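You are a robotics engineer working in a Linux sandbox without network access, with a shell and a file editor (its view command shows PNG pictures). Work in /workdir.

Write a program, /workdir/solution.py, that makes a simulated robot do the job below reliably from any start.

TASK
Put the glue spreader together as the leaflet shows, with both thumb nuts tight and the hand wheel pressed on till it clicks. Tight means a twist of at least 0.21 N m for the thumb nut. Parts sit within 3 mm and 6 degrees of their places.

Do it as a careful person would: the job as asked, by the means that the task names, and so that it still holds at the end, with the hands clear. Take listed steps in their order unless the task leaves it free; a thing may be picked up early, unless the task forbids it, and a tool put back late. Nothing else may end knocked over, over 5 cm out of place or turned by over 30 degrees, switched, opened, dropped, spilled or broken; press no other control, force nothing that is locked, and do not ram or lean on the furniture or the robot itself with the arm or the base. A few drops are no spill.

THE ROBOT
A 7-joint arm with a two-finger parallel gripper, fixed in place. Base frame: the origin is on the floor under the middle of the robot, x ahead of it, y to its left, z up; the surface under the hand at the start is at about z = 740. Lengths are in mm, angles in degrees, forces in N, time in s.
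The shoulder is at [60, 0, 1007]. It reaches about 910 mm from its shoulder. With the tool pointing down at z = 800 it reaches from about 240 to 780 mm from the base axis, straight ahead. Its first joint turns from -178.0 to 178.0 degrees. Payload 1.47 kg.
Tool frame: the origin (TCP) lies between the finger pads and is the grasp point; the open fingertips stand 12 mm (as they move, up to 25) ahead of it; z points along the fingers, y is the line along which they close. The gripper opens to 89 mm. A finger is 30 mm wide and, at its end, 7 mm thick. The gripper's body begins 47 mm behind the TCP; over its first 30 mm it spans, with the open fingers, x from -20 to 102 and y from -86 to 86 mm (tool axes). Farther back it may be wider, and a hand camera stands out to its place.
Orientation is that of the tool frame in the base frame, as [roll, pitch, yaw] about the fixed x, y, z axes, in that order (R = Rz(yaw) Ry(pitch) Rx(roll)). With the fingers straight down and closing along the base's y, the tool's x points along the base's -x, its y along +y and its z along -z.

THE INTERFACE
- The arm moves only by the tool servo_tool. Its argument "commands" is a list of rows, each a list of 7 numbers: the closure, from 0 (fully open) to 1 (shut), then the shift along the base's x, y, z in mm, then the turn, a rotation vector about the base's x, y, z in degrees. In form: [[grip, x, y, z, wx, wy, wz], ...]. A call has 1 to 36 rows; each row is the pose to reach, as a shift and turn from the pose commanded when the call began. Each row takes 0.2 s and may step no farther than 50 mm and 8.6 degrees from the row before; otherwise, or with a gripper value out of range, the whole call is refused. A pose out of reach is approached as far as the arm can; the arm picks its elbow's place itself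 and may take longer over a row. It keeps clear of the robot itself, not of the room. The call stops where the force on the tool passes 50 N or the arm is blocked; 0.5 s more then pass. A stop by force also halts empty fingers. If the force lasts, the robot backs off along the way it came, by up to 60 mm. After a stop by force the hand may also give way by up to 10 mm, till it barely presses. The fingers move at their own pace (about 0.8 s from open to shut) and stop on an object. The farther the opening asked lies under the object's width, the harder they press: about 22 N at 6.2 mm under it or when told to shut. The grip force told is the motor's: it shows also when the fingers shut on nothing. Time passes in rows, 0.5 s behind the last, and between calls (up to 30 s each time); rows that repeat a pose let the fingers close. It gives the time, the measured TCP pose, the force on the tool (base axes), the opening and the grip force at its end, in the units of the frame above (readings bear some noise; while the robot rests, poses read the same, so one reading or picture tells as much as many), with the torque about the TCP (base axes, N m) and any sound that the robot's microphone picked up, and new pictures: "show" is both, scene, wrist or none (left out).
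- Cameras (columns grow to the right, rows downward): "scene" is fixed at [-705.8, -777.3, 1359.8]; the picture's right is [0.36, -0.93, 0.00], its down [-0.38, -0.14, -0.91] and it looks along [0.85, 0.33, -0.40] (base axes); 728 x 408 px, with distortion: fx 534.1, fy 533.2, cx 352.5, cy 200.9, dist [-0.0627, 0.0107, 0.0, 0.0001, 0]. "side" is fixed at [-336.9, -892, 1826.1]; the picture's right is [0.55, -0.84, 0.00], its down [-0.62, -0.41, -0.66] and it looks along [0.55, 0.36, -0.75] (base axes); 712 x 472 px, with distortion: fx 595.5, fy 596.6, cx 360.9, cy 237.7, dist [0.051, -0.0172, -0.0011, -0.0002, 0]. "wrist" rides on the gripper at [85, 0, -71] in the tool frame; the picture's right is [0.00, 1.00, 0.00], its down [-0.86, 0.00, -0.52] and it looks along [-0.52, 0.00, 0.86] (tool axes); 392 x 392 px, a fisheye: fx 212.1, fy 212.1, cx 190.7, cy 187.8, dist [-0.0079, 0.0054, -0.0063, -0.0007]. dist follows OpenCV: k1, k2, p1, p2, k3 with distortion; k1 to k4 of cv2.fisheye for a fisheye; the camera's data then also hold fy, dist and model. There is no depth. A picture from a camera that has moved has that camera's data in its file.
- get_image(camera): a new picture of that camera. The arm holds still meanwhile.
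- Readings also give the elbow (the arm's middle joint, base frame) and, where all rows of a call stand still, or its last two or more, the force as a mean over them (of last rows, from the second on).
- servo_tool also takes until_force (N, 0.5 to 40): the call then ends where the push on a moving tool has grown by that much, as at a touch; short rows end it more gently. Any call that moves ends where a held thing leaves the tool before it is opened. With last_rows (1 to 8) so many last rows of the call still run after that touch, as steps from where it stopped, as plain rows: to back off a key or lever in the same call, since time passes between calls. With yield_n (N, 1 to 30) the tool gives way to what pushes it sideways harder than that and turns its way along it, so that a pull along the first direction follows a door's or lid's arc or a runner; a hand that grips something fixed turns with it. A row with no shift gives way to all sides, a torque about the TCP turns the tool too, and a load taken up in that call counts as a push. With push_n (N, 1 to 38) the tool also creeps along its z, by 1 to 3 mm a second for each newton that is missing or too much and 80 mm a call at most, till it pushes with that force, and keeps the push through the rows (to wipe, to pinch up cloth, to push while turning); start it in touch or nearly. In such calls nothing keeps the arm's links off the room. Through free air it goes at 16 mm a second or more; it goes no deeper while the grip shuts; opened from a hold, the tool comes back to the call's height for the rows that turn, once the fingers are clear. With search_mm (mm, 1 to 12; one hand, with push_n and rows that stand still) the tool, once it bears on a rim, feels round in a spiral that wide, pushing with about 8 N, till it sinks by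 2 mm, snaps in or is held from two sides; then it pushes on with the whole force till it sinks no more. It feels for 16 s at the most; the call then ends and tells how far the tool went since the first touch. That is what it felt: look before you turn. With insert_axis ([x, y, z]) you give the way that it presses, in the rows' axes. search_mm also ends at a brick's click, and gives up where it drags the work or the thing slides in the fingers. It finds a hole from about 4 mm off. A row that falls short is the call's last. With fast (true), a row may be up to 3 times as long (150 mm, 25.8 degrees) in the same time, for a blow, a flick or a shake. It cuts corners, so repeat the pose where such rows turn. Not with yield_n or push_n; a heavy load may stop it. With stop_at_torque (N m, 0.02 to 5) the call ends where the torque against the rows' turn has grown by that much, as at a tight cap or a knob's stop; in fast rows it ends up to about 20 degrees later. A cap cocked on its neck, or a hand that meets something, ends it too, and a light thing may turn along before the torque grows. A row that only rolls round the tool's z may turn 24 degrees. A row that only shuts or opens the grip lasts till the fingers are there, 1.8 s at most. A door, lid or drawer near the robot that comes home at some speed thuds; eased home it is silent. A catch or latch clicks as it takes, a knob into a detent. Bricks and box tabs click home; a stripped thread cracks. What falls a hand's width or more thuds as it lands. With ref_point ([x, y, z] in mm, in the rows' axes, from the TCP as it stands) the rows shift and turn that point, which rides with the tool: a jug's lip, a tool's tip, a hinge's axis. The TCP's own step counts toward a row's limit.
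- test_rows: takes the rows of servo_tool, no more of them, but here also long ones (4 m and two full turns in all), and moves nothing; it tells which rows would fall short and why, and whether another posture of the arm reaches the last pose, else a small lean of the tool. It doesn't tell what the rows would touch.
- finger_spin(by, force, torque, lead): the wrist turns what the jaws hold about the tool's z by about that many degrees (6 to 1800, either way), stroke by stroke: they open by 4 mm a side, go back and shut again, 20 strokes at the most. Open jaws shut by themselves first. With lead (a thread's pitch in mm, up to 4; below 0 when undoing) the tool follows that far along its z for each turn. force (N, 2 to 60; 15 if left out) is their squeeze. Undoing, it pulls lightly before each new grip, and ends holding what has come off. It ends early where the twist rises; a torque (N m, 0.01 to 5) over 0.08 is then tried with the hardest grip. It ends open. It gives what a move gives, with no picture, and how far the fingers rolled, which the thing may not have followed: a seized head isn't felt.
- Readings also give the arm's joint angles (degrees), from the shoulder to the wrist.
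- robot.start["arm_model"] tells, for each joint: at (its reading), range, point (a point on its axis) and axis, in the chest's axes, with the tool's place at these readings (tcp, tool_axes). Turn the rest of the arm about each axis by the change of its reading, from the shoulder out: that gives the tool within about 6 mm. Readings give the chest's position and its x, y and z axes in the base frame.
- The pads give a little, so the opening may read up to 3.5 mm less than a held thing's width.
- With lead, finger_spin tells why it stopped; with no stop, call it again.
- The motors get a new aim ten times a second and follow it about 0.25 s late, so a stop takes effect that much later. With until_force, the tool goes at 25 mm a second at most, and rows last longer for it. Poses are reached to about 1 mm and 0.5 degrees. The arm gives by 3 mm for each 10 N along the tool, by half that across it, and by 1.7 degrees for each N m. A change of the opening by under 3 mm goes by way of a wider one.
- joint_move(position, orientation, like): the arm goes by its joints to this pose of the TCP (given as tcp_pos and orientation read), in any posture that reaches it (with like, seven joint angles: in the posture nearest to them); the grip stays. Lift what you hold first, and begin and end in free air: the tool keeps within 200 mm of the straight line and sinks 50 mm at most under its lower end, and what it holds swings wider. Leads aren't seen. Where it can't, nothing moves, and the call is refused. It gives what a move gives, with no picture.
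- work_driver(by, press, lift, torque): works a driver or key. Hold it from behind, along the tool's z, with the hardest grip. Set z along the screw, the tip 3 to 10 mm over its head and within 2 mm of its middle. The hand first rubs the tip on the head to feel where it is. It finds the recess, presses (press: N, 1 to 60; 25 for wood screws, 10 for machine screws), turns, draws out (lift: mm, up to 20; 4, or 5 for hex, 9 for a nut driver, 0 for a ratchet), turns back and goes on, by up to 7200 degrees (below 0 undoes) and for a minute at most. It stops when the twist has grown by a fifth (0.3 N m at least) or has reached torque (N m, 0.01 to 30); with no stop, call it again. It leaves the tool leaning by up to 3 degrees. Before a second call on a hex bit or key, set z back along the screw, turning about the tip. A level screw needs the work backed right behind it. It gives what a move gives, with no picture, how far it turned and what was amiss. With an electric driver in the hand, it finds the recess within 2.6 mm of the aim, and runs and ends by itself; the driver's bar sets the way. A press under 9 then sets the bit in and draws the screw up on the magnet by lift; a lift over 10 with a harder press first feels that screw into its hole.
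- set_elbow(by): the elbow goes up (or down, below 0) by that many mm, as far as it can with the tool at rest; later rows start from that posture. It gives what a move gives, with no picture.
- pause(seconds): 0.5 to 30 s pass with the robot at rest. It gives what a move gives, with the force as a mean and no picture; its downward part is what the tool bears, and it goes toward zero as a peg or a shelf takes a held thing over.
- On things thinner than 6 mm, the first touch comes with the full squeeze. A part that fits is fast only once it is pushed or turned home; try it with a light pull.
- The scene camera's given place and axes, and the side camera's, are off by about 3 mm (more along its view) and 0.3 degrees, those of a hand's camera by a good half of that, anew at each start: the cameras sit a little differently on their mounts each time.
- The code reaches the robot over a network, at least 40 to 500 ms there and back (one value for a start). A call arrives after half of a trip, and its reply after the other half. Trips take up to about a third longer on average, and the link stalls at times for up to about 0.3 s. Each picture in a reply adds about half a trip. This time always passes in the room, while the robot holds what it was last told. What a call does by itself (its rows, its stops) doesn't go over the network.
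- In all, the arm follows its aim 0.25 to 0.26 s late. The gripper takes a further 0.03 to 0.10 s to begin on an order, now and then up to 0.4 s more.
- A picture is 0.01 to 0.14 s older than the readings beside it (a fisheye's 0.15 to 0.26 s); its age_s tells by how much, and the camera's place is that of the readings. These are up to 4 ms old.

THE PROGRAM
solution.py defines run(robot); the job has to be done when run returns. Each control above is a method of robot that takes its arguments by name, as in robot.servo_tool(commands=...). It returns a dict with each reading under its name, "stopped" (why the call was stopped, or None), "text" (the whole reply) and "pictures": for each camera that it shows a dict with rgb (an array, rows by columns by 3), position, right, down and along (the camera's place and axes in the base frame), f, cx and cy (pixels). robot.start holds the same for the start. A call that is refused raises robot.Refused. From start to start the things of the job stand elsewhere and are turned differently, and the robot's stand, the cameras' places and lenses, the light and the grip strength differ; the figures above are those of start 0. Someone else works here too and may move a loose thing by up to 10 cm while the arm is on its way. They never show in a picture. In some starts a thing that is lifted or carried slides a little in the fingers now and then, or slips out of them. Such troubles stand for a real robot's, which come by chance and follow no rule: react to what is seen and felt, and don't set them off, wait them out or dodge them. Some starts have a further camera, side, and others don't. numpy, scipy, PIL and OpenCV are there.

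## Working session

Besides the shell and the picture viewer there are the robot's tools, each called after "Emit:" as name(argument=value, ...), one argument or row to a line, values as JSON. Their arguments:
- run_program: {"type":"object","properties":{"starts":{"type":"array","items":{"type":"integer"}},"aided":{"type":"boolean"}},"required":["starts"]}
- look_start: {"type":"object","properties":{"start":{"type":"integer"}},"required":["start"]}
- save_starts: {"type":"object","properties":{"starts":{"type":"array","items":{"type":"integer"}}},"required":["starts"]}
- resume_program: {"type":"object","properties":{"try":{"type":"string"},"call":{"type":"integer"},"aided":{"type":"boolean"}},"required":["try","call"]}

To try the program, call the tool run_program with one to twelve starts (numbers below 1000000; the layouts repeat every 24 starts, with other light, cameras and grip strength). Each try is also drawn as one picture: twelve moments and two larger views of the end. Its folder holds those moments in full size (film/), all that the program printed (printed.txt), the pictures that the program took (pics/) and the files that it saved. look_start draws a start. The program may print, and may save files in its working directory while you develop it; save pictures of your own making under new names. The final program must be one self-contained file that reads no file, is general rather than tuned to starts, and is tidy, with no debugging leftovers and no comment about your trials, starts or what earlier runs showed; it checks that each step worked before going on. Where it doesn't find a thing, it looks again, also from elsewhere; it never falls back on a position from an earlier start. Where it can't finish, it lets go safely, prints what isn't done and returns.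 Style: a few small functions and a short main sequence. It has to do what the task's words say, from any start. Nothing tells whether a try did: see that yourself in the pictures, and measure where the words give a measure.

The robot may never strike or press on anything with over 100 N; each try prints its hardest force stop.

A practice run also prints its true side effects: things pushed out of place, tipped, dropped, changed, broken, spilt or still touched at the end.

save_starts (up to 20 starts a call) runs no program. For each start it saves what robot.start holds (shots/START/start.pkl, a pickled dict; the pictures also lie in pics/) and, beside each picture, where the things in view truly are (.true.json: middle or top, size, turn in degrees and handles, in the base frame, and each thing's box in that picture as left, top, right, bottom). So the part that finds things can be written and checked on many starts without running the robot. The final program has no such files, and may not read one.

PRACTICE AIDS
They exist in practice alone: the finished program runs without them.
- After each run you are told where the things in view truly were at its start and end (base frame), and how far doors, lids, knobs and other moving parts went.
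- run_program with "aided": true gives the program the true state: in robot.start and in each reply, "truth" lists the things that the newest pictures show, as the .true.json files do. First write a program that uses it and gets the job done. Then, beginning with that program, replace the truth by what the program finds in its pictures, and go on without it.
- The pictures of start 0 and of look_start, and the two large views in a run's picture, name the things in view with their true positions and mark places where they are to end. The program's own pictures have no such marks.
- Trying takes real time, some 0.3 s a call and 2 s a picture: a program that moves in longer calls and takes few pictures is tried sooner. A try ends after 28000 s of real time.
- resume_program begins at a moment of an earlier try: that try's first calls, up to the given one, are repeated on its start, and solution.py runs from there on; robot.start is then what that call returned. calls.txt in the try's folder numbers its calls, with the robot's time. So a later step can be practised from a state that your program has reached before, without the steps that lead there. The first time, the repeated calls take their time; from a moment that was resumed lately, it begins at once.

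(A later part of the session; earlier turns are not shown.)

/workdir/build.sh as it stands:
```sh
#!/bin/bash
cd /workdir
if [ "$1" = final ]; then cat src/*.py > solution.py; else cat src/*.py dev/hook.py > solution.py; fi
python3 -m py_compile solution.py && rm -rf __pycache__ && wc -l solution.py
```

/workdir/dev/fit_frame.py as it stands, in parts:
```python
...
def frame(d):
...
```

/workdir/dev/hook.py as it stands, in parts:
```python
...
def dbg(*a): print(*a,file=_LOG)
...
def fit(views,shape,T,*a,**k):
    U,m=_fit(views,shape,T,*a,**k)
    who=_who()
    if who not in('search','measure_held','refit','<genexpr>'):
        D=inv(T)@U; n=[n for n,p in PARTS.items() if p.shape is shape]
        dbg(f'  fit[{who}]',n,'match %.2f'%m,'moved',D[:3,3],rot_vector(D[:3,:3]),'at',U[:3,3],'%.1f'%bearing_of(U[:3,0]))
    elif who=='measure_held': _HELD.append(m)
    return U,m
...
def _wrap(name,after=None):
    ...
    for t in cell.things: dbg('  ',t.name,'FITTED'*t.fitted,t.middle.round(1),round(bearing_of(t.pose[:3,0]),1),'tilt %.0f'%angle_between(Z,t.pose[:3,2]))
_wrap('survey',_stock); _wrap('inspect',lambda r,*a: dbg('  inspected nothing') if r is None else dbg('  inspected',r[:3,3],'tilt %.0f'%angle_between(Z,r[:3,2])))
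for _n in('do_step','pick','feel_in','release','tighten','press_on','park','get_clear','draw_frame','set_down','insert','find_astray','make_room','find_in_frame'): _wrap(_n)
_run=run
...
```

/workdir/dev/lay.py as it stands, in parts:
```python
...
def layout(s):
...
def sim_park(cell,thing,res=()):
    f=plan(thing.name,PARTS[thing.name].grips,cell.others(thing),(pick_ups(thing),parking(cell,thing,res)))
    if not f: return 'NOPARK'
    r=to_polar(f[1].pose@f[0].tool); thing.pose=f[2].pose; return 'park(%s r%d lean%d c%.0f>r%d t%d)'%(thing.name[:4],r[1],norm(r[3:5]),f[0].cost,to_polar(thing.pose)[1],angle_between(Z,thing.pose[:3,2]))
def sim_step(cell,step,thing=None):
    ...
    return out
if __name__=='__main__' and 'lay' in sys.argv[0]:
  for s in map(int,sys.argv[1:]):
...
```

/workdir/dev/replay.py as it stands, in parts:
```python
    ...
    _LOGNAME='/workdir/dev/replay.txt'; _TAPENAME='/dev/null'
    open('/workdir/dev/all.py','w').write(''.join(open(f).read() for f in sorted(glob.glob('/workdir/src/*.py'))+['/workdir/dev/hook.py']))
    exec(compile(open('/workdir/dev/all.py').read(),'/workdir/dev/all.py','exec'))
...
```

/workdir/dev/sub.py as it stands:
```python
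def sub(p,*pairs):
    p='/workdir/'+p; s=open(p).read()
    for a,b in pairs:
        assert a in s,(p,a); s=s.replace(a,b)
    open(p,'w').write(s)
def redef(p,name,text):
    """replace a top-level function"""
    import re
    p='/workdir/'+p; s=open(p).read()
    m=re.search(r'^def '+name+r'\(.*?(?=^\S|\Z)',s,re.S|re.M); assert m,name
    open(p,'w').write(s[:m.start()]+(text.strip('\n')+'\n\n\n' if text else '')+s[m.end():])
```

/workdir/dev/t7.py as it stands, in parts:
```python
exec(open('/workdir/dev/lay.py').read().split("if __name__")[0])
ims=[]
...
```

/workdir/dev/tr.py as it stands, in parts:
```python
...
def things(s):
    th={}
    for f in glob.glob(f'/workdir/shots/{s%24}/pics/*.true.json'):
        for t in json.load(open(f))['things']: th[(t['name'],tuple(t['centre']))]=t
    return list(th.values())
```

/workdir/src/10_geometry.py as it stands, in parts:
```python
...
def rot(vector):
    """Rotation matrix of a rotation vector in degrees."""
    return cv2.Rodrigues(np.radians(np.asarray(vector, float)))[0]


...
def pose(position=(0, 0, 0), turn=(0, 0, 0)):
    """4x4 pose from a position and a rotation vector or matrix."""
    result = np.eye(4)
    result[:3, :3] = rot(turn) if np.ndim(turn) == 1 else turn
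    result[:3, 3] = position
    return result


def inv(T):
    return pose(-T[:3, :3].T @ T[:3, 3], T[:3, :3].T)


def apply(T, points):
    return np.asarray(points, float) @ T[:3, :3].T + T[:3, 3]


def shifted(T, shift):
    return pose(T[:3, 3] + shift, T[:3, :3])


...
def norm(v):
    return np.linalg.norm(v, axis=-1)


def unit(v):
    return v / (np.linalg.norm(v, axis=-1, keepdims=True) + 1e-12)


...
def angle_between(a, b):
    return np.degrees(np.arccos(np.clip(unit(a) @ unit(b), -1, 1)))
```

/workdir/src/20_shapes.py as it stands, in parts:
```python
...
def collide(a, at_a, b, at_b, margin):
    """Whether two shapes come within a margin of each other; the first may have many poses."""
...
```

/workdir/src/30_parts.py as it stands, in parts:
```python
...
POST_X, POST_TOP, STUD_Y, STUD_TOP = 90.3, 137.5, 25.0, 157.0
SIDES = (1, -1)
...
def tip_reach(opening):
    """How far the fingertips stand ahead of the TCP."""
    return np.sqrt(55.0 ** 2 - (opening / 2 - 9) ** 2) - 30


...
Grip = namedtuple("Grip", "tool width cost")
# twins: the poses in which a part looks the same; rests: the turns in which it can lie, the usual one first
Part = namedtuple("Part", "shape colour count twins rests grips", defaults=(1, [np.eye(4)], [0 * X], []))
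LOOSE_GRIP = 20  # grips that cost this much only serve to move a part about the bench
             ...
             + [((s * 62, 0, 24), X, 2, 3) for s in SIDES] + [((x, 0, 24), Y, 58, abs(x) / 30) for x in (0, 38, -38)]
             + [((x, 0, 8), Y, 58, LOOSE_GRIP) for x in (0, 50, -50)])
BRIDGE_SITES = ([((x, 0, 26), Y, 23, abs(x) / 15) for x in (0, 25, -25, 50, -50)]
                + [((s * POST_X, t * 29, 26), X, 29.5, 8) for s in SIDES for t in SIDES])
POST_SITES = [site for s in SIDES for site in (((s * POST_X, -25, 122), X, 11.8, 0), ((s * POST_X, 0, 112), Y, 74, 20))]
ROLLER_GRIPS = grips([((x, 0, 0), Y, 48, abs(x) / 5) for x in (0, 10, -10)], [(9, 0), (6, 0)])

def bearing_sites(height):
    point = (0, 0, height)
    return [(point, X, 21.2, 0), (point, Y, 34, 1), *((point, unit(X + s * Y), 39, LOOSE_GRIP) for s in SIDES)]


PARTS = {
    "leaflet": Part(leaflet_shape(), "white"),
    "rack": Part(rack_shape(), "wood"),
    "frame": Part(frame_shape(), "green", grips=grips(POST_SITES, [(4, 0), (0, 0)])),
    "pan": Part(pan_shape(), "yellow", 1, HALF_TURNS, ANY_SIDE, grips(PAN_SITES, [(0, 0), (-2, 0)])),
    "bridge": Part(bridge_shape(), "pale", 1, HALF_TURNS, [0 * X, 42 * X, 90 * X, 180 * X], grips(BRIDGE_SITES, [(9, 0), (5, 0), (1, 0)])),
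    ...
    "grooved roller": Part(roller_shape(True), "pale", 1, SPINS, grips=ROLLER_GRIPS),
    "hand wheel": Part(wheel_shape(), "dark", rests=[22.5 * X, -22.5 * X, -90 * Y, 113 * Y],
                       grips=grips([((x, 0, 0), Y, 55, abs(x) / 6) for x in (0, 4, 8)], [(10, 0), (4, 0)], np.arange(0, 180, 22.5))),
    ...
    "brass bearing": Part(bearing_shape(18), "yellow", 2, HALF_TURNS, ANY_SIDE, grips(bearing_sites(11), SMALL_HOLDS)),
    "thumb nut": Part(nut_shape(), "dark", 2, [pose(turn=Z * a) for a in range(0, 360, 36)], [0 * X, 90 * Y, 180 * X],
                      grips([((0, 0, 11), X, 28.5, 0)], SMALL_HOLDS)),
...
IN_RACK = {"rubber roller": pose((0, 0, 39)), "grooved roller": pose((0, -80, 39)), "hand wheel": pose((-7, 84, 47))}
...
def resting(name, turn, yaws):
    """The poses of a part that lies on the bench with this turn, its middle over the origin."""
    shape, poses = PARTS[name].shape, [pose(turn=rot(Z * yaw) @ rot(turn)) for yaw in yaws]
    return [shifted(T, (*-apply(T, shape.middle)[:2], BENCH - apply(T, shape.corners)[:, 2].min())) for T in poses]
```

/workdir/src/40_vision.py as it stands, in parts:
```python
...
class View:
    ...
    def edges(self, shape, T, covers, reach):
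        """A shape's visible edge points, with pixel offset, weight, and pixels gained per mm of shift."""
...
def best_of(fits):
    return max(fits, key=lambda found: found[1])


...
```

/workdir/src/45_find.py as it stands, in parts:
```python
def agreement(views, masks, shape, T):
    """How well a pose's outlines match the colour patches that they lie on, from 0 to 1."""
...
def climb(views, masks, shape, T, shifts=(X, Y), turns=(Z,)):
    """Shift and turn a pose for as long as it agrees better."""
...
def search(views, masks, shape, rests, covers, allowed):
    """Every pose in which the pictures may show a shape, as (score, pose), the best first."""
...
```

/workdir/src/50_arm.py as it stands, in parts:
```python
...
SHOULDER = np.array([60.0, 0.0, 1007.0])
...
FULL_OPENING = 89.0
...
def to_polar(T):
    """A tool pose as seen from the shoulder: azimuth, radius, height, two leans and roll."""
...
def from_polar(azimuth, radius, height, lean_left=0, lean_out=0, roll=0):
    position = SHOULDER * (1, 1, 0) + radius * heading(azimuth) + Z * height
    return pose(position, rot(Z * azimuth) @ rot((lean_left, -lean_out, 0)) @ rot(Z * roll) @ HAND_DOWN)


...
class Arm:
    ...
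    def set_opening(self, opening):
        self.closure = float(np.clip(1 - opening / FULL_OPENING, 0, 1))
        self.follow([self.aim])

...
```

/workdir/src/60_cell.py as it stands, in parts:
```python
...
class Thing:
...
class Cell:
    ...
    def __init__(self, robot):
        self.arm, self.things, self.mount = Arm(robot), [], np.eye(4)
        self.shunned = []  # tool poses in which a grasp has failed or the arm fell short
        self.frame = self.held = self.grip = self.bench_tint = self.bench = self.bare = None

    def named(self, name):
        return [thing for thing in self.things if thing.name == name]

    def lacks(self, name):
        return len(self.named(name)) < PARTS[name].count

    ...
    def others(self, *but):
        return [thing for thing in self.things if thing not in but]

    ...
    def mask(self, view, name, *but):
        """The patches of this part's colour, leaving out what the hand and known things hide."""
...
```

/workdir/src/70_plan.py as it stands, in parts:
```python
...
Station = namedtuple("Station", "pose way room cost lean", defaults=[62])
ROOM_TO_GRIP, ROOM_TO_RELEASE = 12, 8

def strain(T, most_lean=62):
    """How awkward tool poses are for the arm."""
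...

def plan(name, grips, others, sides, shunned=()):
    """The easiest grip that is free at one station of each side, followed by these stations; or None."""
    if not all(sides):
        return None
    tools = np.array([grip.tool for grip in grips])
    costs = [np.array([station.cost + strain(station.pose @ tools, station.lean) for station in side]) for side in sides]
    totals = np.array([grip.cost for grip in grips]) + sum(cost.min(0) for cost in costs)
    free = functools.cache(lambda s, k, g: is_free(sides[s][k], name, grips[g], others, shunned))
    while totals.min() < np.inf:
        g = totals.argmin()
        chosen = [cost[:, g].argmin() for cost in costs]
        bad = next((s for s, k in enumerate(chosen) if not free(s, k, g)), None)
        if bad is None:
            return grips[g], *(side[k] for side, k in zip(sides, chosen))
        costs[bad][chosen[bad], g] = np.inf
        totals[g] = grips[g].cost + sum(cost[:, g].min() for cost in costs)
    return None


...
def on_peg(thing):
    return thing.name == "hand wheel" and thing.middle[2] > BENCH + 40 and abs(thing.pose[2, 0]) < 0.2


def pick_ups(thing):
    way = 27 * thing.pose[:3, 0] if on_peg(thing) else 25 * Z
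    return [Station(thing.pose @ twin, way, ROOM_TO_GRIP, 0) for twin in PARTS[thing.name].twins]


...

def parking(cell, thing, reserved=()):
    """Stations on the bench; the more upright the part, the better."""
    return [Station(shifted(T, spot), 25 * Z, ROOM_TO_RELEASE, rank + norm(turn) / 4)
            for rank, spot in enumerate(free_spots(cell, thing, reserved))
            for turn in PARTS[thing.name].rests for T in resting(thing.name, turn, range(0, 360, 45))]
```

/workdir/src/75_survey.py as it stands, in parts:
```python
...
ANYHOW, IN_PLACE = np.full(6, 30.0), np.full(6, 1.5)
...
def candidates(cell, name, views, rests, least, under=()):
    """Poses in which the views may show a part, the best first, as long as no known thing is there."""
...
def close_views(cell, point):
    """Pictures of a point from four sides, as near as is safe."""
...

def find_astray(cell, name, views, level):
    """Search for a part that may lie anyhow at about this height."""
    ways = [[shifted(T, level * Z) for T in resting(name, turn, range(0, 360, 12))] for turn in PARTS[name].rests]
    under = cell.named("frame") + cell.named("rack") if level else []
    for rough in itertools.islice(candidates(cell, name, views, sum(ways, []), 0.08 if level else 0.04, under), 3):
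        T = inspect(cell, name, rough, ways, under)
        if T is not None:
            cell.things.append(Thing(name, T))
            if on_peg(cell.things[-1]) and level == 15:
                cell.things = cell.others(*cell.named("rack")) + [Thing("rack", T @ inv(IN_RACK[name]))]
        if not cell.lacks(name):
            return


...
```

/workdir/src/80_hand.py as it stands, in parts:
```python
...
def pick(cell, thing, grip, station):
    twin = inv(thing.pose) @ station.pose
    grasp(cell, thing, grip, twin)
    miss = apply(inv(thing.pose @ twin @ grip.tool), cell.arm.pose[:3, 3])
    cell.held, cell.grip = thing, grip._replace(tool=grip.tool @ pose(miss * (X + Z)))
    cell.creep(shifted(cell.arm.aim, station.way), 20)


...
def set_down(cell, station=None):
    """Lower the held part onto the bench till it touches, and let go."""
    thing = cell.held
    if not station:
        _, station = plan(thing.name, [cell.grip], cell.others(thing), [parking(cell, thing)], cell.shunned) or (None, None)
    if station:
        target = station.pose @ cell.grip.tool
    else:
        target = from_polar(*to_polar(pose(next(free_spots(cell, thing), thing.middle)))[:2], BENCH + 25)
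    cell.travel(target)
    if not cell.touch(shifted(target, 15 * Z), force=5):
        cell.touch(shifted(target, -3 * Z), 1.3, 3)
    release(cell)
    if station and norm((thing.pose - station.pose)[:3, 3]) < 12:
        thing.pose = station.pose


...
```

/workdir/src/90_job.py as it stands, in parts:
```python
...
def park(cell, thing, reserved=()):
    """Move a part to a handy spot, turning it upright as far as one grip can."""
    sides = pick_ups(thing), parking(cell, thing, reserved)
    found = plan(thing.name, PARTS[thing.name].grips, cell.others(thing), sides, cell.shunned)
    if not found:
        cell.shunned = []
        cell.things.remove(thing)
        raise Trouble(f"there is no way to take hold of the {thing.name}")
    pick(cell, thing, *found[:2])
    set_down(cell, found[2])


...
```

```bash
cd /workdir && export OMP_NUM_THREADS=1 OPENBLAS_NUM_THREADS=1; cat /tmp/l1.txt; cat > /tmp/e4.py <<'E'
exec(open('/workdir/dev/sub.py').read())
redef('src/70_plan.py','parking','''
def parking(cell, thing, reserved=()):
    """Stations on the bench or just over it: best upright, or else with the part's top toward the robot."""
    return [Station(shifted(T, spot + drop * Z), LIFT - drop * Z, ROOM_TO_RELEASE,
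                    rank + drop + norm(turn) / 4 + 4 * T[:2, 2] @ unit((spot - SHOULDER)[:2]))
            for rank, spot in enumerate(free_spots(cell, thing, reserved)) for drop in (0, 5, 10)
            for turn in PARTS[thing.name].rests for T in resting(thing.name, turn, range(0, 360, 45))]
''')
sub('src/70_plan.py',('ROOM_TO_GRIP, ROOM_TO_RELEASE = 12, 8','ROOM_TO_GRIP, ROOM_TO_RELEASE, LIFT = 12, 8, 25 * Z'),
 ('if on_peg(thing) else 25 * Z','if on_peg(thing) else LIFT'),
 ('''    tools = np.array([grip.tool for grip in grips])
    costs = [np.array([station.cost + strain(station.pose @ tools, station.lean) for station in side]) for side in sides]
''','''    tools, widths = np.array([grip.tool for grip in grips]), np.array([grip.width for grip in grips])
    costs = [np.array([effort(station, tools, widths) for station in side]) for side in sides]
'''),
 ('def plan(name','''def effort(station, tools, widths):
    """The cost of each grip at a station; without bound where the fingertips would meet the bench."""
    T = station.pose @ tools
    tips = T[:, 2, 3] + tip_reach(widths) * T[:, 2, 2] - 15 * abs(T[:, 2, 0]) - (widths / 2 + 7) * abs(T[:, 2, 1])
    return np.where(tips > BENCH + 1.5, station.cost + strain(T, station.lean), np.inf)


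def plan(name'''))
sub('src/80_hand.py',('        thing.pose = station.pose\n','        thing.pose = shifted(station.pose, station.way - LIFT)\n'))
sub('dev/lay.py',('thing.pose=f[2].pose;','thing.pose=shifted(f[2].pose,f[2].way-LIFT);'),(">r%d t%d)'%(",">r%d t%d d%d)'%("),("angle_between(Z,thing.pose[:3,2]))","angle_between(Z,thing.pose[:3,2]),25-f[2].way[2])"))
E
python /tmp/e4.py; cat > /tmp/r1.py <<'E'
exec(open('/workdir/dev/lay.py').read().split("if __name__")[0])
rng=np.random.default_rng(int(sys.argv[1]))
for name in sys.argv[2:]:
  for turn in PARTS[name].rests:
    for rep in range(2):
        s=int(rng.choice([0,2,3,5,6,7,9,10,11,12,13,14])); cell=layout(s); k=[st.name for st in STEPS].index(name)
        for st in STEPS[:k]:
            t=next(t for t in cell.named(st.name) if not t.fitted); t.pose,t.fitted=cell.frame.pose@pose(st.seat),True
        ts=[t for t in cell.named(name) if not t.fitted]; thing=ts[0]
        while 1:
            p=from_polar(to_polar(cell.frame.pose)[0]+rng.uniform(-35,45),rng.uniform(330,720),0)[:3,3]
            thing.pose=shifted(resting(name,turn,[rng.uniform(0,360)])[0],p)
            if not any(collide(thing.shape,thing.pose,t.shape,t.pose,25) for t in cell.others(thing)): break
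        t0=time.time(); print(name,turn,'L%d'%s,*sim_step(cell,STEPS[k],thing),'%.0fs'%(time.time()-t0),flush=True)
E
(timeout 560 python /tmp/r1.py 1 "brass bearing" "tall bearing" bridge > /tmp/r1.txt 2>&1 &); timeout 560 python /tmp/r1.py 2 "thumb nut" "hand wheel" pan; cat /tmp/r1.txt
```

```text
1 L [659, 479] DRAW -60 brid:15/15 c3 hand:45/16 c2 44+12s
8 L [713, 536] DRAW -100 29+8s
21 L [536, 714] DRAW 40 park(hand r833 lean45 c1>r499 t22) 16+8s
20 - [322, 502] hand:23/33 c1 24+6s
thumb nut [0. 0. 0.] L13 0s
thumb nut [0. 0. 0.] L5 0s
thumb nut [ 0. 90.  0.] L14 thum:61/30 c5 0s
thumb nut [ 0. 90.  0.] L14 park(thum r464 lean34 c2>r468 t0 d10) 1s
thumb nut [180.   0.   0.] L3 park(thum r371 lean0 c1>r470 t179 d0) park(thum r470 lean0 c1>r470 t179 d0) park(thum r470 lean0 c1>r470 t179 d0) park(thum r470 lean0 c1>r470 t179 d0) park(thum r470 lean0 c1>r470 t179 d0) FAIL thumb nut 3s
thumb nut [180.   0.   0.] L7 park(thum r674 lean0 c1>r468 t179 d0) park(thum r468 lean0 c1>r468 t179 d0) park(thum r468 lean0 c1>r468 t179 d0) park(thum r468 lean0 c1>r468 t179 d0) park(thum r468 lean0 c1>r468 t179 d0) FAIL thumb nut 3s
hand wheel [22.5  0.   0. ] L7 1s
hand wheel [22.5  0.   0. ] L13 1s
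hand wheel [-22.5  -0.   -0. ] L7 2s
hand wheel [-22.5  -0.   -0. ] L7 1s
hand wheel [ -0. -90.  -0.] L5 park(hand r709 lean0 c1>r473 t90 d0) hand:59/30 c2 2s
hand wheel [ -0. -90.  -0.] L13 hand:59/30 c2 0s
hand wheel [  0. 113.   0.] L14 park(hand r694 lean0 c0>r464 t112 d0) park(hand r464 lean0 c0>r464 t112 d0) park(hand r464 lean0 c0>r464 t112 d0) park(hand r464 lean0 c0>r464 t112 d0) park(hand r464 lean0 c0>r464 t112 d0) FAIL hand wheel 10s
hand wheel [  0. 113.   0.] L3 park(hand r415 lean0 c0>r467 t112 d0) park(hand r467 lean0 c0>r467 t112 d0) park(hand r467 lean0 c0>r467 t112 d0) park(hand r467 lean0 c0>r467 t112 d0) park(hand r467 lean0 c0>r467 t112 d0) FAIL hand wheel 10s
pan [0. 0. 0.] L14 2s
pan [0. 0. 0.] L9 2s
pan [90.  0.  0.] L10 park(pan r490 lean52 c3>r469 t0 d0) 2s
pan [90.  0.  0.] L3 park(pan r381 lean52 c3>r466 t0 d0) 3s
pan [ 0. 90.  0.] L7 park(pan r427 lean0 c1>r483 t90 d0) park(pan r459 lean30 c1>r468 t0 d0) 7s
pan [ 0. 90.  0.] L14 park(pan r680 lean0 c1>r487 t90 d0) park(pan r459 lean30 c1>r470 t0 d0) 5s
pan [180.   0.   0.] L14 park(pan r702 lean30 c0>r481 t90 d0) park(pan r458 lean45 c0>r472 t0 d0) 5s
pan [180.   0.   0.] L7 park(pan r435 lean30 c0>r475 t90 d0) park(pan r458 lean45 c0>r468 t0 d0) 5s
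brass bearing [0. 0. 0.] L7 0s
brass bearing [0. 0. 0.] L9 1s
brass bearing [90.  0.  0.] L7 bras:59/30 c1 0s
brass bearing [90.  0.  0.] L12 park(bras r411 lean0 c0>r524 t90 d0) bras:59/30 c1 2s
brass bearing [ 0. 90.  0.] L0 park(bras r393 lean0 c1>r367 t90 d0) park(bras r356 lean0 c1>r367 t90 d0) park(bras r356 lean0 c1>r367 t90 d0) park(bras r356 lean0 c1>r367 t90 d0) park(bras r356 lean0 c1>r367 t90 d0) FAIL brass bearing 8s
brass bearing [ 0. 90.  0.] L12 park(bras r569 lean0 c1>r541 t90 d0) park(bras r530 lean0 c1>r541 t90 d0) park(bras r530 lean0 c1>r541 t90 d0) park(bras r530 lean0 c1>r541 t90 d0) park(bras r530 lean0 c1>r541 t90 d0) FAIL brass bearing 8s
brass bearing [180.   0.   0.] L7 park(bras r663 lean52 c5>r478 t90 d5) bras:59/30 c0 2s
brass bearing [180.   0.   0.] L0 park(bras r520 lean30 c2>r490 t90 d5) park(bras r490 lean37 c2>r490 t0 d0) 3s
tall bearing [0. 0. 0.] L14 0s
tall bearing [0. 0. 0.] L0 0s
tall bearing [90.  0.  0.] L13 tall:59/30 c1 0s
tall bearing [90.  0.  0.] L12 park(tall r676 lean37 c0>r540 t0 d0) 1s
tall bearing [ 0. 90.  0.] L5 park(tall r418 lean45 c4>r472 t0 d0) 1s
tall bearing [ 0. 90.  0.] L3 park(tall r443 lean45 c4>r470 t0 d0) 1s
bridge [0. 0. 0.] L11 0s
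bridge [0. 0. 0.] L3 0s
bridge [42.  0.  0.] L13 brid:42/0 c0 0s
bridge [42.  0.  0.] L3 brid:42/7 c0 0s
bridge [90.  0.  0.] L14 park(brid r630 lean22 c8>r479 t42 d0) brid:46/22 c1 2s
bridge [90.  0.  0.] L11 park(brid r676 lean0 c8>r708 t42 d0) brid:42/7 c0 1s
bridge [180.   0.   0.] L0 park(brid r665 lean0 c1>r540 t179 d0) park(brid r540 lean0 c1>r540 t179 d0) park(brid r540 lean0 c1>r540 t179 d0) park(brid r540 lean0 c1>r540 t179 d0) park(brid r540 lean0 c1>r540 t179 d0) FAIL bridge 6s
bridge [180.   0.   0.] L14 park(brid r390 lean0 c1>r470 t179 d0) park(brid r470 lean0 c1>r470 t179 d0) park(brid r470 lean0 c1>r470 t179 d0) park(brid r470 lean0 c1>r470 t179 d0) park(brid r470 lean0 c1>r470 t179 d0) FAIL bridge 5s
```

```bash
cd /workdir && export OMP_NUM_THREADS=1 OPENBLAS_NUM_THREADS=1; cat > /tmp/e5.py <<'E'
exec(open('/workdir/dev/sub.py').read())
redef('src/70_plan.py','parking','''
def parking(cell, thing, reserved=()):
    """Stations on the bench or just over it: best upright, or else with the part's top toward the robot."""
    return [Station(shifted(T, spot + drop * Z), LIFT - drop * Z, ROOM_TO_RELEASE,
                    rank + drop + 50 * order + 4 * T[:2, 2] @ unit((spot - SHOULDER)[:2]))
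            for rank, spot in enumerate(free_spots(cell, thing, reserved)) for drop in (0, 5, 10)
            for order, turn in enumerate(PARTS[thing.name].rests) for T in resting(thing.name, turn, range(0, 360, 45))]
''')
sub('src/30_parts.py',('rests=[22.5 * X, -22.5 * X, -90 * Y, 113 * Y]','rests=[22.5 * X, -22.5 * X, 157.5 * X, -90 * Y, 113 * Y]'),
 ('[0 * X, 90 * Y, 180 * X],','ANY_SIDE,'),
 ('''for s in SIDES for t in SIDES])
POST''','''for s in SIDES for t in SIDES]
                + [((s * POST_X, 0, 7), X, 11, LOOSE_GRIP) for s in SIDES])
POST'''),
 ('the turns in which it can lie, the usual one first','the turns in which it can lie, the handiest first'))
E
python /tmp/e5.py; (timeout 560 python /tmp/r1.py 1 "brass bearing" "tall bearing" bridge > /tmp/r1.txt 2>&1 &); timeout 560 python /tmp/r1.py 2 "thumb nut" "hand wheel" pan | grep -v "L[0-9]* [0-9]*s"; sleep 30;  grep -v "L[0-9]* [0-9]*s" /tmp/r1.txt
```

```text
thumb nut [90.  0.  0.] L14 park(thum r481 lean15 c0>r477 t90 d0) park(thum r449 lean30 c2>r468 t0 d0) 2s
thumb nut [90.  0.  0.] L14 thum:59/30 c2 0s
thumb nut [ 0. 90.  0.] L3 park(thum r379 lean34 c2>r470 t0 d10) 1s
thumb nut [ 0. 90.  0.] L7 park(thum r664 lean34 c2>r468 t0 d10) 1s
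thumb nut [180.   0.   0.] L7 park(thum r487 lean59 c5>r477 t90 d5) park(thum r466 lean0 c0>r477 t90 d0) park(thum r466 lean0 c0>r477 t90 d0) park(thum r466 lean0 c0>r477 t90 d0) park(thum r466 lean0 c0>r477 t90 d0) FAIL thumb nut 4s
thumb nut [180.   0.   0.] L13 park(thum r563 lean52 c5>r478 t90 d5) park(thum r450 lean30 c2>r470 t0 d0) 2s
hand wheel [ -0. -90.  -0.] L14 hand:59/30 c2 0s
hand wheel [ -0. -90.  -0.] L9 park(hand r702 lean45 c2>r469 t157 d0) 3s
hand wheel [  0. 113.   0.] L5 park(hand r349 lean22 c1>r470 t157 d5) 3s
hand wheel [  0. 113.   0.] L5 park(hand r629 lean18 c1>r473 t157 d0) 3s
pan [90.  0.  0.] L0 park(pan r420 lean52 c3>r358 t0 d0) 3s
pan [90.  0.  0.] L13 NOPARK FAIL pan 1s
pan [ 0. 90.  0.] L12 park(pan r382 lean37 c0>r543 t0 d0) 3s
pan [ 0. 90.  0.] L14 park(pan r520 lean45 c0>r471 t0 d0) 3s
pan [180.   0.   0.] L9 park(pan r648 lean30 c2>r476 t90 d0) park(pan r457 lean45 c0>r468 t0 d0) 4s
pan [180.   0.   0.] L7 park(pan r372 lean30 c0>r475 t90 d0) park(pan r458 lean45 c0>r468 t0 d0) 5s
brass bearing [90.  0.  0.] L7 bras:59/30 c1 0s
brass bearing [90.  0.  0.] L12 park(bras r411 lean0 c0>r524 t90 d0) bras:59/30 c1 2s
brass bearing [ 0. 90.  0.] L0 park(bras r393 lean0 c1>r367 t90 d0) park(bras r356 lean0 c1>r367 t90 d0) park(bras r356 lean0 c1>r367 t90 d0) park(bras r356 lean0 c1>r367 t90 d0) park(bras r356 lean0 c1>r367 t90 d0) FAIL brass bearing 8s
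brass bearing [ 0. 90.  0.] L12 park(bras r569 lean0 c1>r541 t90 d0) park(bras r519 lean30 c2>r532 t0 d5) 3s
brass bearing [180.   0.   0.] L7 park(bras r663 lean52 c5>r478 t90 d5) bras:59/30 c0 2s
brass bearing [180.   0.   0.] L0 park(bras r520 lean30 c2>r490 t90 d5) park(bras r490 lean37 c2>r490 t0 d0) 4s
tall bearing [90.  0.  0.] L13 tall:59/30 c1 0s
tall bearing [90.  0.  0.] L12 park(tall r676 lean37 c0>r540 t0 d0) 1s
tall bearing [ 0. 90.  0.] L5 park(tall r418 lean45 c4>r472 t0 d0) 1s
tall bearing [ 0. 90.  0.] L3 park(tall r443 lean45 c4>r470 t0 d0) 1s
bridge [42.  0.  0.] L13 brid:42/0 c0 0s
bridge [42.  0.  0.] L3 brid:42/7 c0 0s
bridge [90.  0.  0.] L14 park(brid r768 lean45 c9>r470 t0 d0) 2s
bridge [90.  0.  0.] L11 park(brid r676 lean0 c8>r708 t42 d0) brid:42/7 c0 1s
bridge [180.   0.   0.] L0 park(brid r617 lean37 c21>r550 t90 d0) brid:59/30 c9 2s
bridge [180.   0.   0.] L14 park(brid r466 lean45 c21>r483 t90 d0) park(brid r497 lean30 c8>r470 t0 d0) 3s
```

```bash
cd /workdir && export OMP_NUM_THREADS=1 OPENBLAS_NUM_THREADS=1; cat > /tmp/e6.py <<'E'
exec(open('/workdir/dev/sub.py').read())
redef('src/70_plan.py','parking','''
def parking(cell, thing, reserved=()):
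    """Stations on the bench or just over it. Where the part cannot be set upright yet, its heading varies each time."""
    return [Station(shifted(T, spot + drop * Z), LIFT - drop * Z, ROOM_TO_RELEASE, rank + drop + order * cell.dice.uniform(45, 75))
            for rank, spot in enumerate(free_spots(cell, thing, reserved)) for drop in (0, 5, 10)
            for order, turn in enumerate(PARTS[thing.name].rests) for T in resting(thing.name, turn, range(0, 360, 45))]
''')
sub('src/70_plan.py',('rank + drop + order * cell.dice.uniform(45, 75))','\n                    rank + 2 * drop + 60 * order + cell.dice.uniform(0, 20) * (order > 0))'),('ROOM_TO_RELEASE, \n','ROOM_TO_RELEASE,\n'))
sub('src/60_cell.py',('self.arm, self.things, self.mount = Arm(robot), [], np.eye(4)','self.arm, self.things, self.mount, self.dice = Arm(robot), [], np.eye(4), np.random.default_rng(0)'))
sub('src/30_parts.py',('''             + [((x, 0, 8), Y, 58, LOOSE_GRIP) for x in (0, 50, -50)])''','''             + [((x, 0, 8), Y, 58, LOOSE_GRIP) for x in (0, 50, -50)] + [((0, s * 16, 16), Z, 32, LOOSE_GRIP) for s in SIDES])'''))
E
python /tmp/e6.py; sed -n '/^def grips/,/^    return result/p' src/30_parts.py
```

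```text
def grips(sites, holds, spins=(0,)):
    """Tool poses all round a part, in its axes.

    A site is (point, closing axis, width, cost); a hold says how far the fingertips reach past it and aside of it."""
    result = []
    for (point, closing, width, cost), tilt, side in itertools.product(sites, np.arange(-180, 180, 7.5), SIDES):
        along, across = rot(closing * tilt) @ -Z, closing * side
        at_site = pose(point, np.c_[np.cross(across, along), across, along])
        for (bite, aside), spin in itertools.product(holds, spins):
            tool = pose(turn=X * spin) @ at_site @ pose((aside, 0, bite - tip_reach(width)))
            result.append(Grip(tool, width, cost + (holds[0][0] - bite) / 6 + (aside / 6) ** 2))
    return result
```

```bash
cd /workdir && export OMP_NUM_THREADS=1 OPENBLAS_NUM_THREADS=1; python - <<'E'
exec(open('/workdir/dev/sub.py').read())
sub('src/30_parts.py',('rot(closing * tilt) @ -Z, closing * side','rot(closing * tilt) @ (Y if closing[2] else -Z), closing * side'))
E
sed -i 's/range(2)/range(3)/' /tmp/r1.py; (timeout 560 python /tmp/r1.py 1 "brass bearing" "tall bearing" bridge > /tmp/r1.txt 2>&1 &); timeout 560 python /tmp/r1.py 2 "thumb nut" "hand wheel" pan | grep "park.*park\|FAIL"; sleep 30;  grep "park.*park\|FAIL" /tmp/r1.txt
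```

```text
thumb nut [180.   0.   0.] L7 park(thum r502 lean52 c5>r478 t90 d5) park(thum r450 lean30 c2>r470 t0 d0) 1s
thumb nut [180.   0.   0.] L13 park(thum r483 lean52 c5>r478 t90 d5) park(thum r450 lean30 c2>r470 t0 d0) 1s
pan [90.  0.  0.] L14 park(pan r396 lean0 c20>r456 t90 d0) park(pan r471 lean0 c20>r478 t90 d0) park(pan r513 lean52 c3>r470 t0 d0) 6s
pan [90.  0.  0.] L9 park(pan r712 lean7 c20>r453 t90 d0) park(pan r468 lean0 c20>r473 t90 d0) park(pan r400 lean52 c3>r468 t0 d0) 5s
pan [ 0. 90.  0.] L10 park(pan r681 lean45 c20>r464 t90 d0) park(pan r537 lean52 c3>r469 t0 d0) 4s
pan [ 0. 90.  0.] L7 park(pan r598 lean45 c20>r461 t90 d0) park(pan r535 lean52 c3>r468 t0 d0) 5s
pan [180.   0.   0.] L7 park(pan r577 lean30 c20>r462 t90 d5) park(pan r476 lean45 c0>r468 t0 d0) 6s
pan [180.   0.   0.] L7 park(pan r683 lean30 c0>r473 t90 d0) park(pan r460 lean45 c0>r468 t0 d0) 6s
pan [180.   0.   0.] L5 park(pan r700 lean30 c0>r476 t90 d0) park(pan r459 lean45 c0>r469 t0 d0) 4s
brass bearing [90.  0.  0.] L12 park(bras r400 lean15 c1>r507 t90 d0) park(bras r534 lean30 c2>r516 t0 d0) 3s
brass bearing [ 0. 90.  0.] L12 park(bras r595 lean0 c1>r534 t90 d0) park(bras r521 lean52 c3>r530 t0 d5) 3s
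brass bearing [180.   0.   0.] L3 park(bras r437 lean30 c2>r465 t90 d5) park(bras r479 lean37 c2>r469 t0 d0) 3s
tall bearing [ 0. 90.  0.] L14 park(tall r643 lean0 c1>r485 t90 d0) park(tall r485 lean37 c4>r468 t0 d0) 2s
bridge [180.   0.   0.] L12 park(brid r543 lean59 c21>r734 t90 d0) park(brid r638 lean37 c8>r671 t0 d0) 3s
```

```bash
cd /workdir && grep -A14 "w 39 c2" runs/0[12]*/log.txt | grep "w 39 c2\|1r g1.00\|TROUBLE\|9r g1.00" | cut -c1-170
```

```text
runs/019_start31/log.txt:  plan[park] tool [-8.49  8.49 31.5 ] z [ 0.5  -0.5  -0.71] w 39 c21.7 [ 40. 835. 771. -16.  42. -21.] [ 58. 565. 771. -38.  24. -58.]
runs/019_start31/log.txt-   #203 t=536 servo 1r g1.00 d[0.0, 0.0, 0.0]  -> [697.5, 534.2, 772.5] F [-0.3, 0.0, 1.9] w 21.1 mean force: [0.12, -0.14, 1.45]
runs/019_start31/log.txt-!! TROUBLE the fingers did not get hold of the brass bearing
runs/022_start55/log.txt:  plan[park] tool [-6.53  6.53 32.89] z [ 0.43 -0.43 -0.79] w 39 c21.7 [ 40. 835. 773. -13.  35. -21.] [ 58. 566. 773. -32.  20. -58.]
runs/022_start55/log.txt-   #134 t=319 servo 1r g1.00 d[0.0, 0.0, 0.0]  -> [699.8, 535.5, 772.6] F [0.1, 0.0, -0.8] w 38.8 mean force: [0.3, -0.06, -0.05]
runs/022_start55/log.txt-   #135 t=322 servo 9r g1.00 d[0.0, 0.0, 25.0] {'until_force': 20} -> [699.9, 535.4, 797.9] F [0.5, -0.6, -1.2] w 38.8
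```

```bash
cd /workdir && export OMP_NUM_THREADS=1 OPENBLAS_NUM_THREADS=1; python - <<'E'
exec(open('/workdir/dev/sub.py').read())
sub('src/30_parts.py',('unit(X + s * Y), 39, LOOSE_GRIP','unit(10.6 * X + s * 17 * Y), 40, LOOSE_GRIP'))
redef('src/75_survey.py','inspect','''
def ways_to_lie(name, level):
    return [[shifted(T, level * Z) for T in resting(name, turn, range(0, 360, 12))] for turn in PARTS[name].rests]


def supports(cell, level):
    return cell.named("frame") + cell.named("rack") if level else []


def inspect(cell, name, rough, level):
    """Settle from close by in which of several ways a part lies, and note it if it is there."""
    shape, covers = PARTS[name].shape, cell.covers()
    point = apply(rough, shape.middle)
    views = close_views(cell, point)
    masks, found = [cell.mask(view, name, *supports(cell, level)) for view in views], []
    for rests in ways_to_lie(name, level):
        for score, T in search(views, masks, shape, rests, covers, lambda p: norm(p - point) < shape.radius + 25)[:1]:
            tilted = climb(views, masks, shape, T, (X, Y, Z), (X, Y, Z))
            tilted, match = fit(views, shape, tilted, covers, ANYHOW, reaches=(7, 5, 3, 2, 1.5))
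            found += [(T, score), (tilted, 0.85 * match * agreement(views, masks, shape, tilted))]
    proof = [(T, (score - 0.17) * sum(len(view.edges(shape, T, covers, 1.5)[0]) for view in views))
             for T, score in found if score > 0.19]
    if proof:
        cell.things.append(Thing(name, best_of(proof)[0]))
        if on_peg(cell.things[-1]) and level == 15:
            cell.things = cell.others(*cell.named("rack")) + [Thing("rack", cell.things[-1].pose @ inv(IN_RACK[name]))]
''')
redef('src/75_survey.py','find_astray','''
def find_astray(cell, name, views, level):
    """Search for a part that may lie anyhow at about this height."""
    found = candidates(cell, name, views, sum(ways_to_lie(name, level), []), 0.08 if level else 0.04, supports(cell, level))
    for rough in itertools.islice(found, 3):
        inspect(cell, name, rough, level)
        if not cell.lacks(name):
            return
''')
sub('src/90_job.py',('''    pick(cell, thing, *found[:2])
    set_down(cell, found[2])
''','''    toppled = thing.pose[2, 2] < 0.9
    pick(cell, thing, *found[:2])
    set_down(cell, found[2])
    if toppled:
        cell.things.remove(thing)
        cell.arm.set_opening(FULL_OPENING)
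        inspect(cell, thing.name, thing.pose, 0)
'''))
sub('dev/hook.py',("_wrap('inspect',lambda r,*a: dbg('  inspected nothing') if r is None else dbg('  inspected',r[:3,3],'tilt %.0f'%angle_between(Z,r[:3,2])))",
 "_wrap('inspect',lambda r,c,n,*a: dbg('  inspected nothing') if c.lacks(n) else dbg('  inspected',c.named(n)[-1].pose[:3,3],'tilt %.0f'%angle_between(Z,c.named(n)[-1].pose[:3,2])))"))
E
grep -n "def release" -A4 src/80_hand.py; (timeout 560 python dev/lay.py 7 31 12 36 > /tmp/l1.txt &) ; timeout 560 python dev/lay.py 14 38 11 17 13; cat /tmp/l1.txt
```

```text
68:def release(cell):
69-    let_go(cell)
70-    cell.creep(backed_off(cell.arm.pose))
71-
72-
14 - [468, 464] park(tall r766 lean15 c1>r467 t0 d0) 4+6s
38 - [468, 464] park(tall r766 lean15 c1>r467 t0 d0) 4+6s
11 L [418, 494] park(pan r784 lean22 c3>r457 t0 d0) 5+8s
17 - [518, 464] park(pan r756 lean22 c2>r471 t0 d0) 3+6s
13 - [547, 663] bras:30/30 c1 brid:15/15 c9 6+4s
7 - [439, 298] park(bras r834 lean37 c3>r469 t0 d0) brid:15/15 c3 3+7s
31 - [439, 298] park(bras r834 lean37 c3>r469 t0 d0) brid:15/15 c3 3+6s
12 L [600, 524] park(bras r840 lean52 c2>r530 t0 d0) brid:30/30 c1 4+7s
36 - [600, 524] park(bras r840 lean52 c2>r471 t0 d0) brid:30/30 c1 3+7s
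```

```bash
cd /workdir && export OMP_NUM_THREADS=1 OPENBLAS_NUM_THREADS=1; python - <<'E'
exec(open('/workdir/dev/sub.py').read())
sub('src/90_job.py',('''        cell.arm.set_opening(FULL_OPENING)
        inspect''','''        inspect'''))
E
./build.sh && python -c "
import ast;ast.parse(open('solution.py').read())" && python -m pyflakes solution.py 2>&1 | head
```

```text
1552 solution.py
python3.13: No module named pyflakes
```

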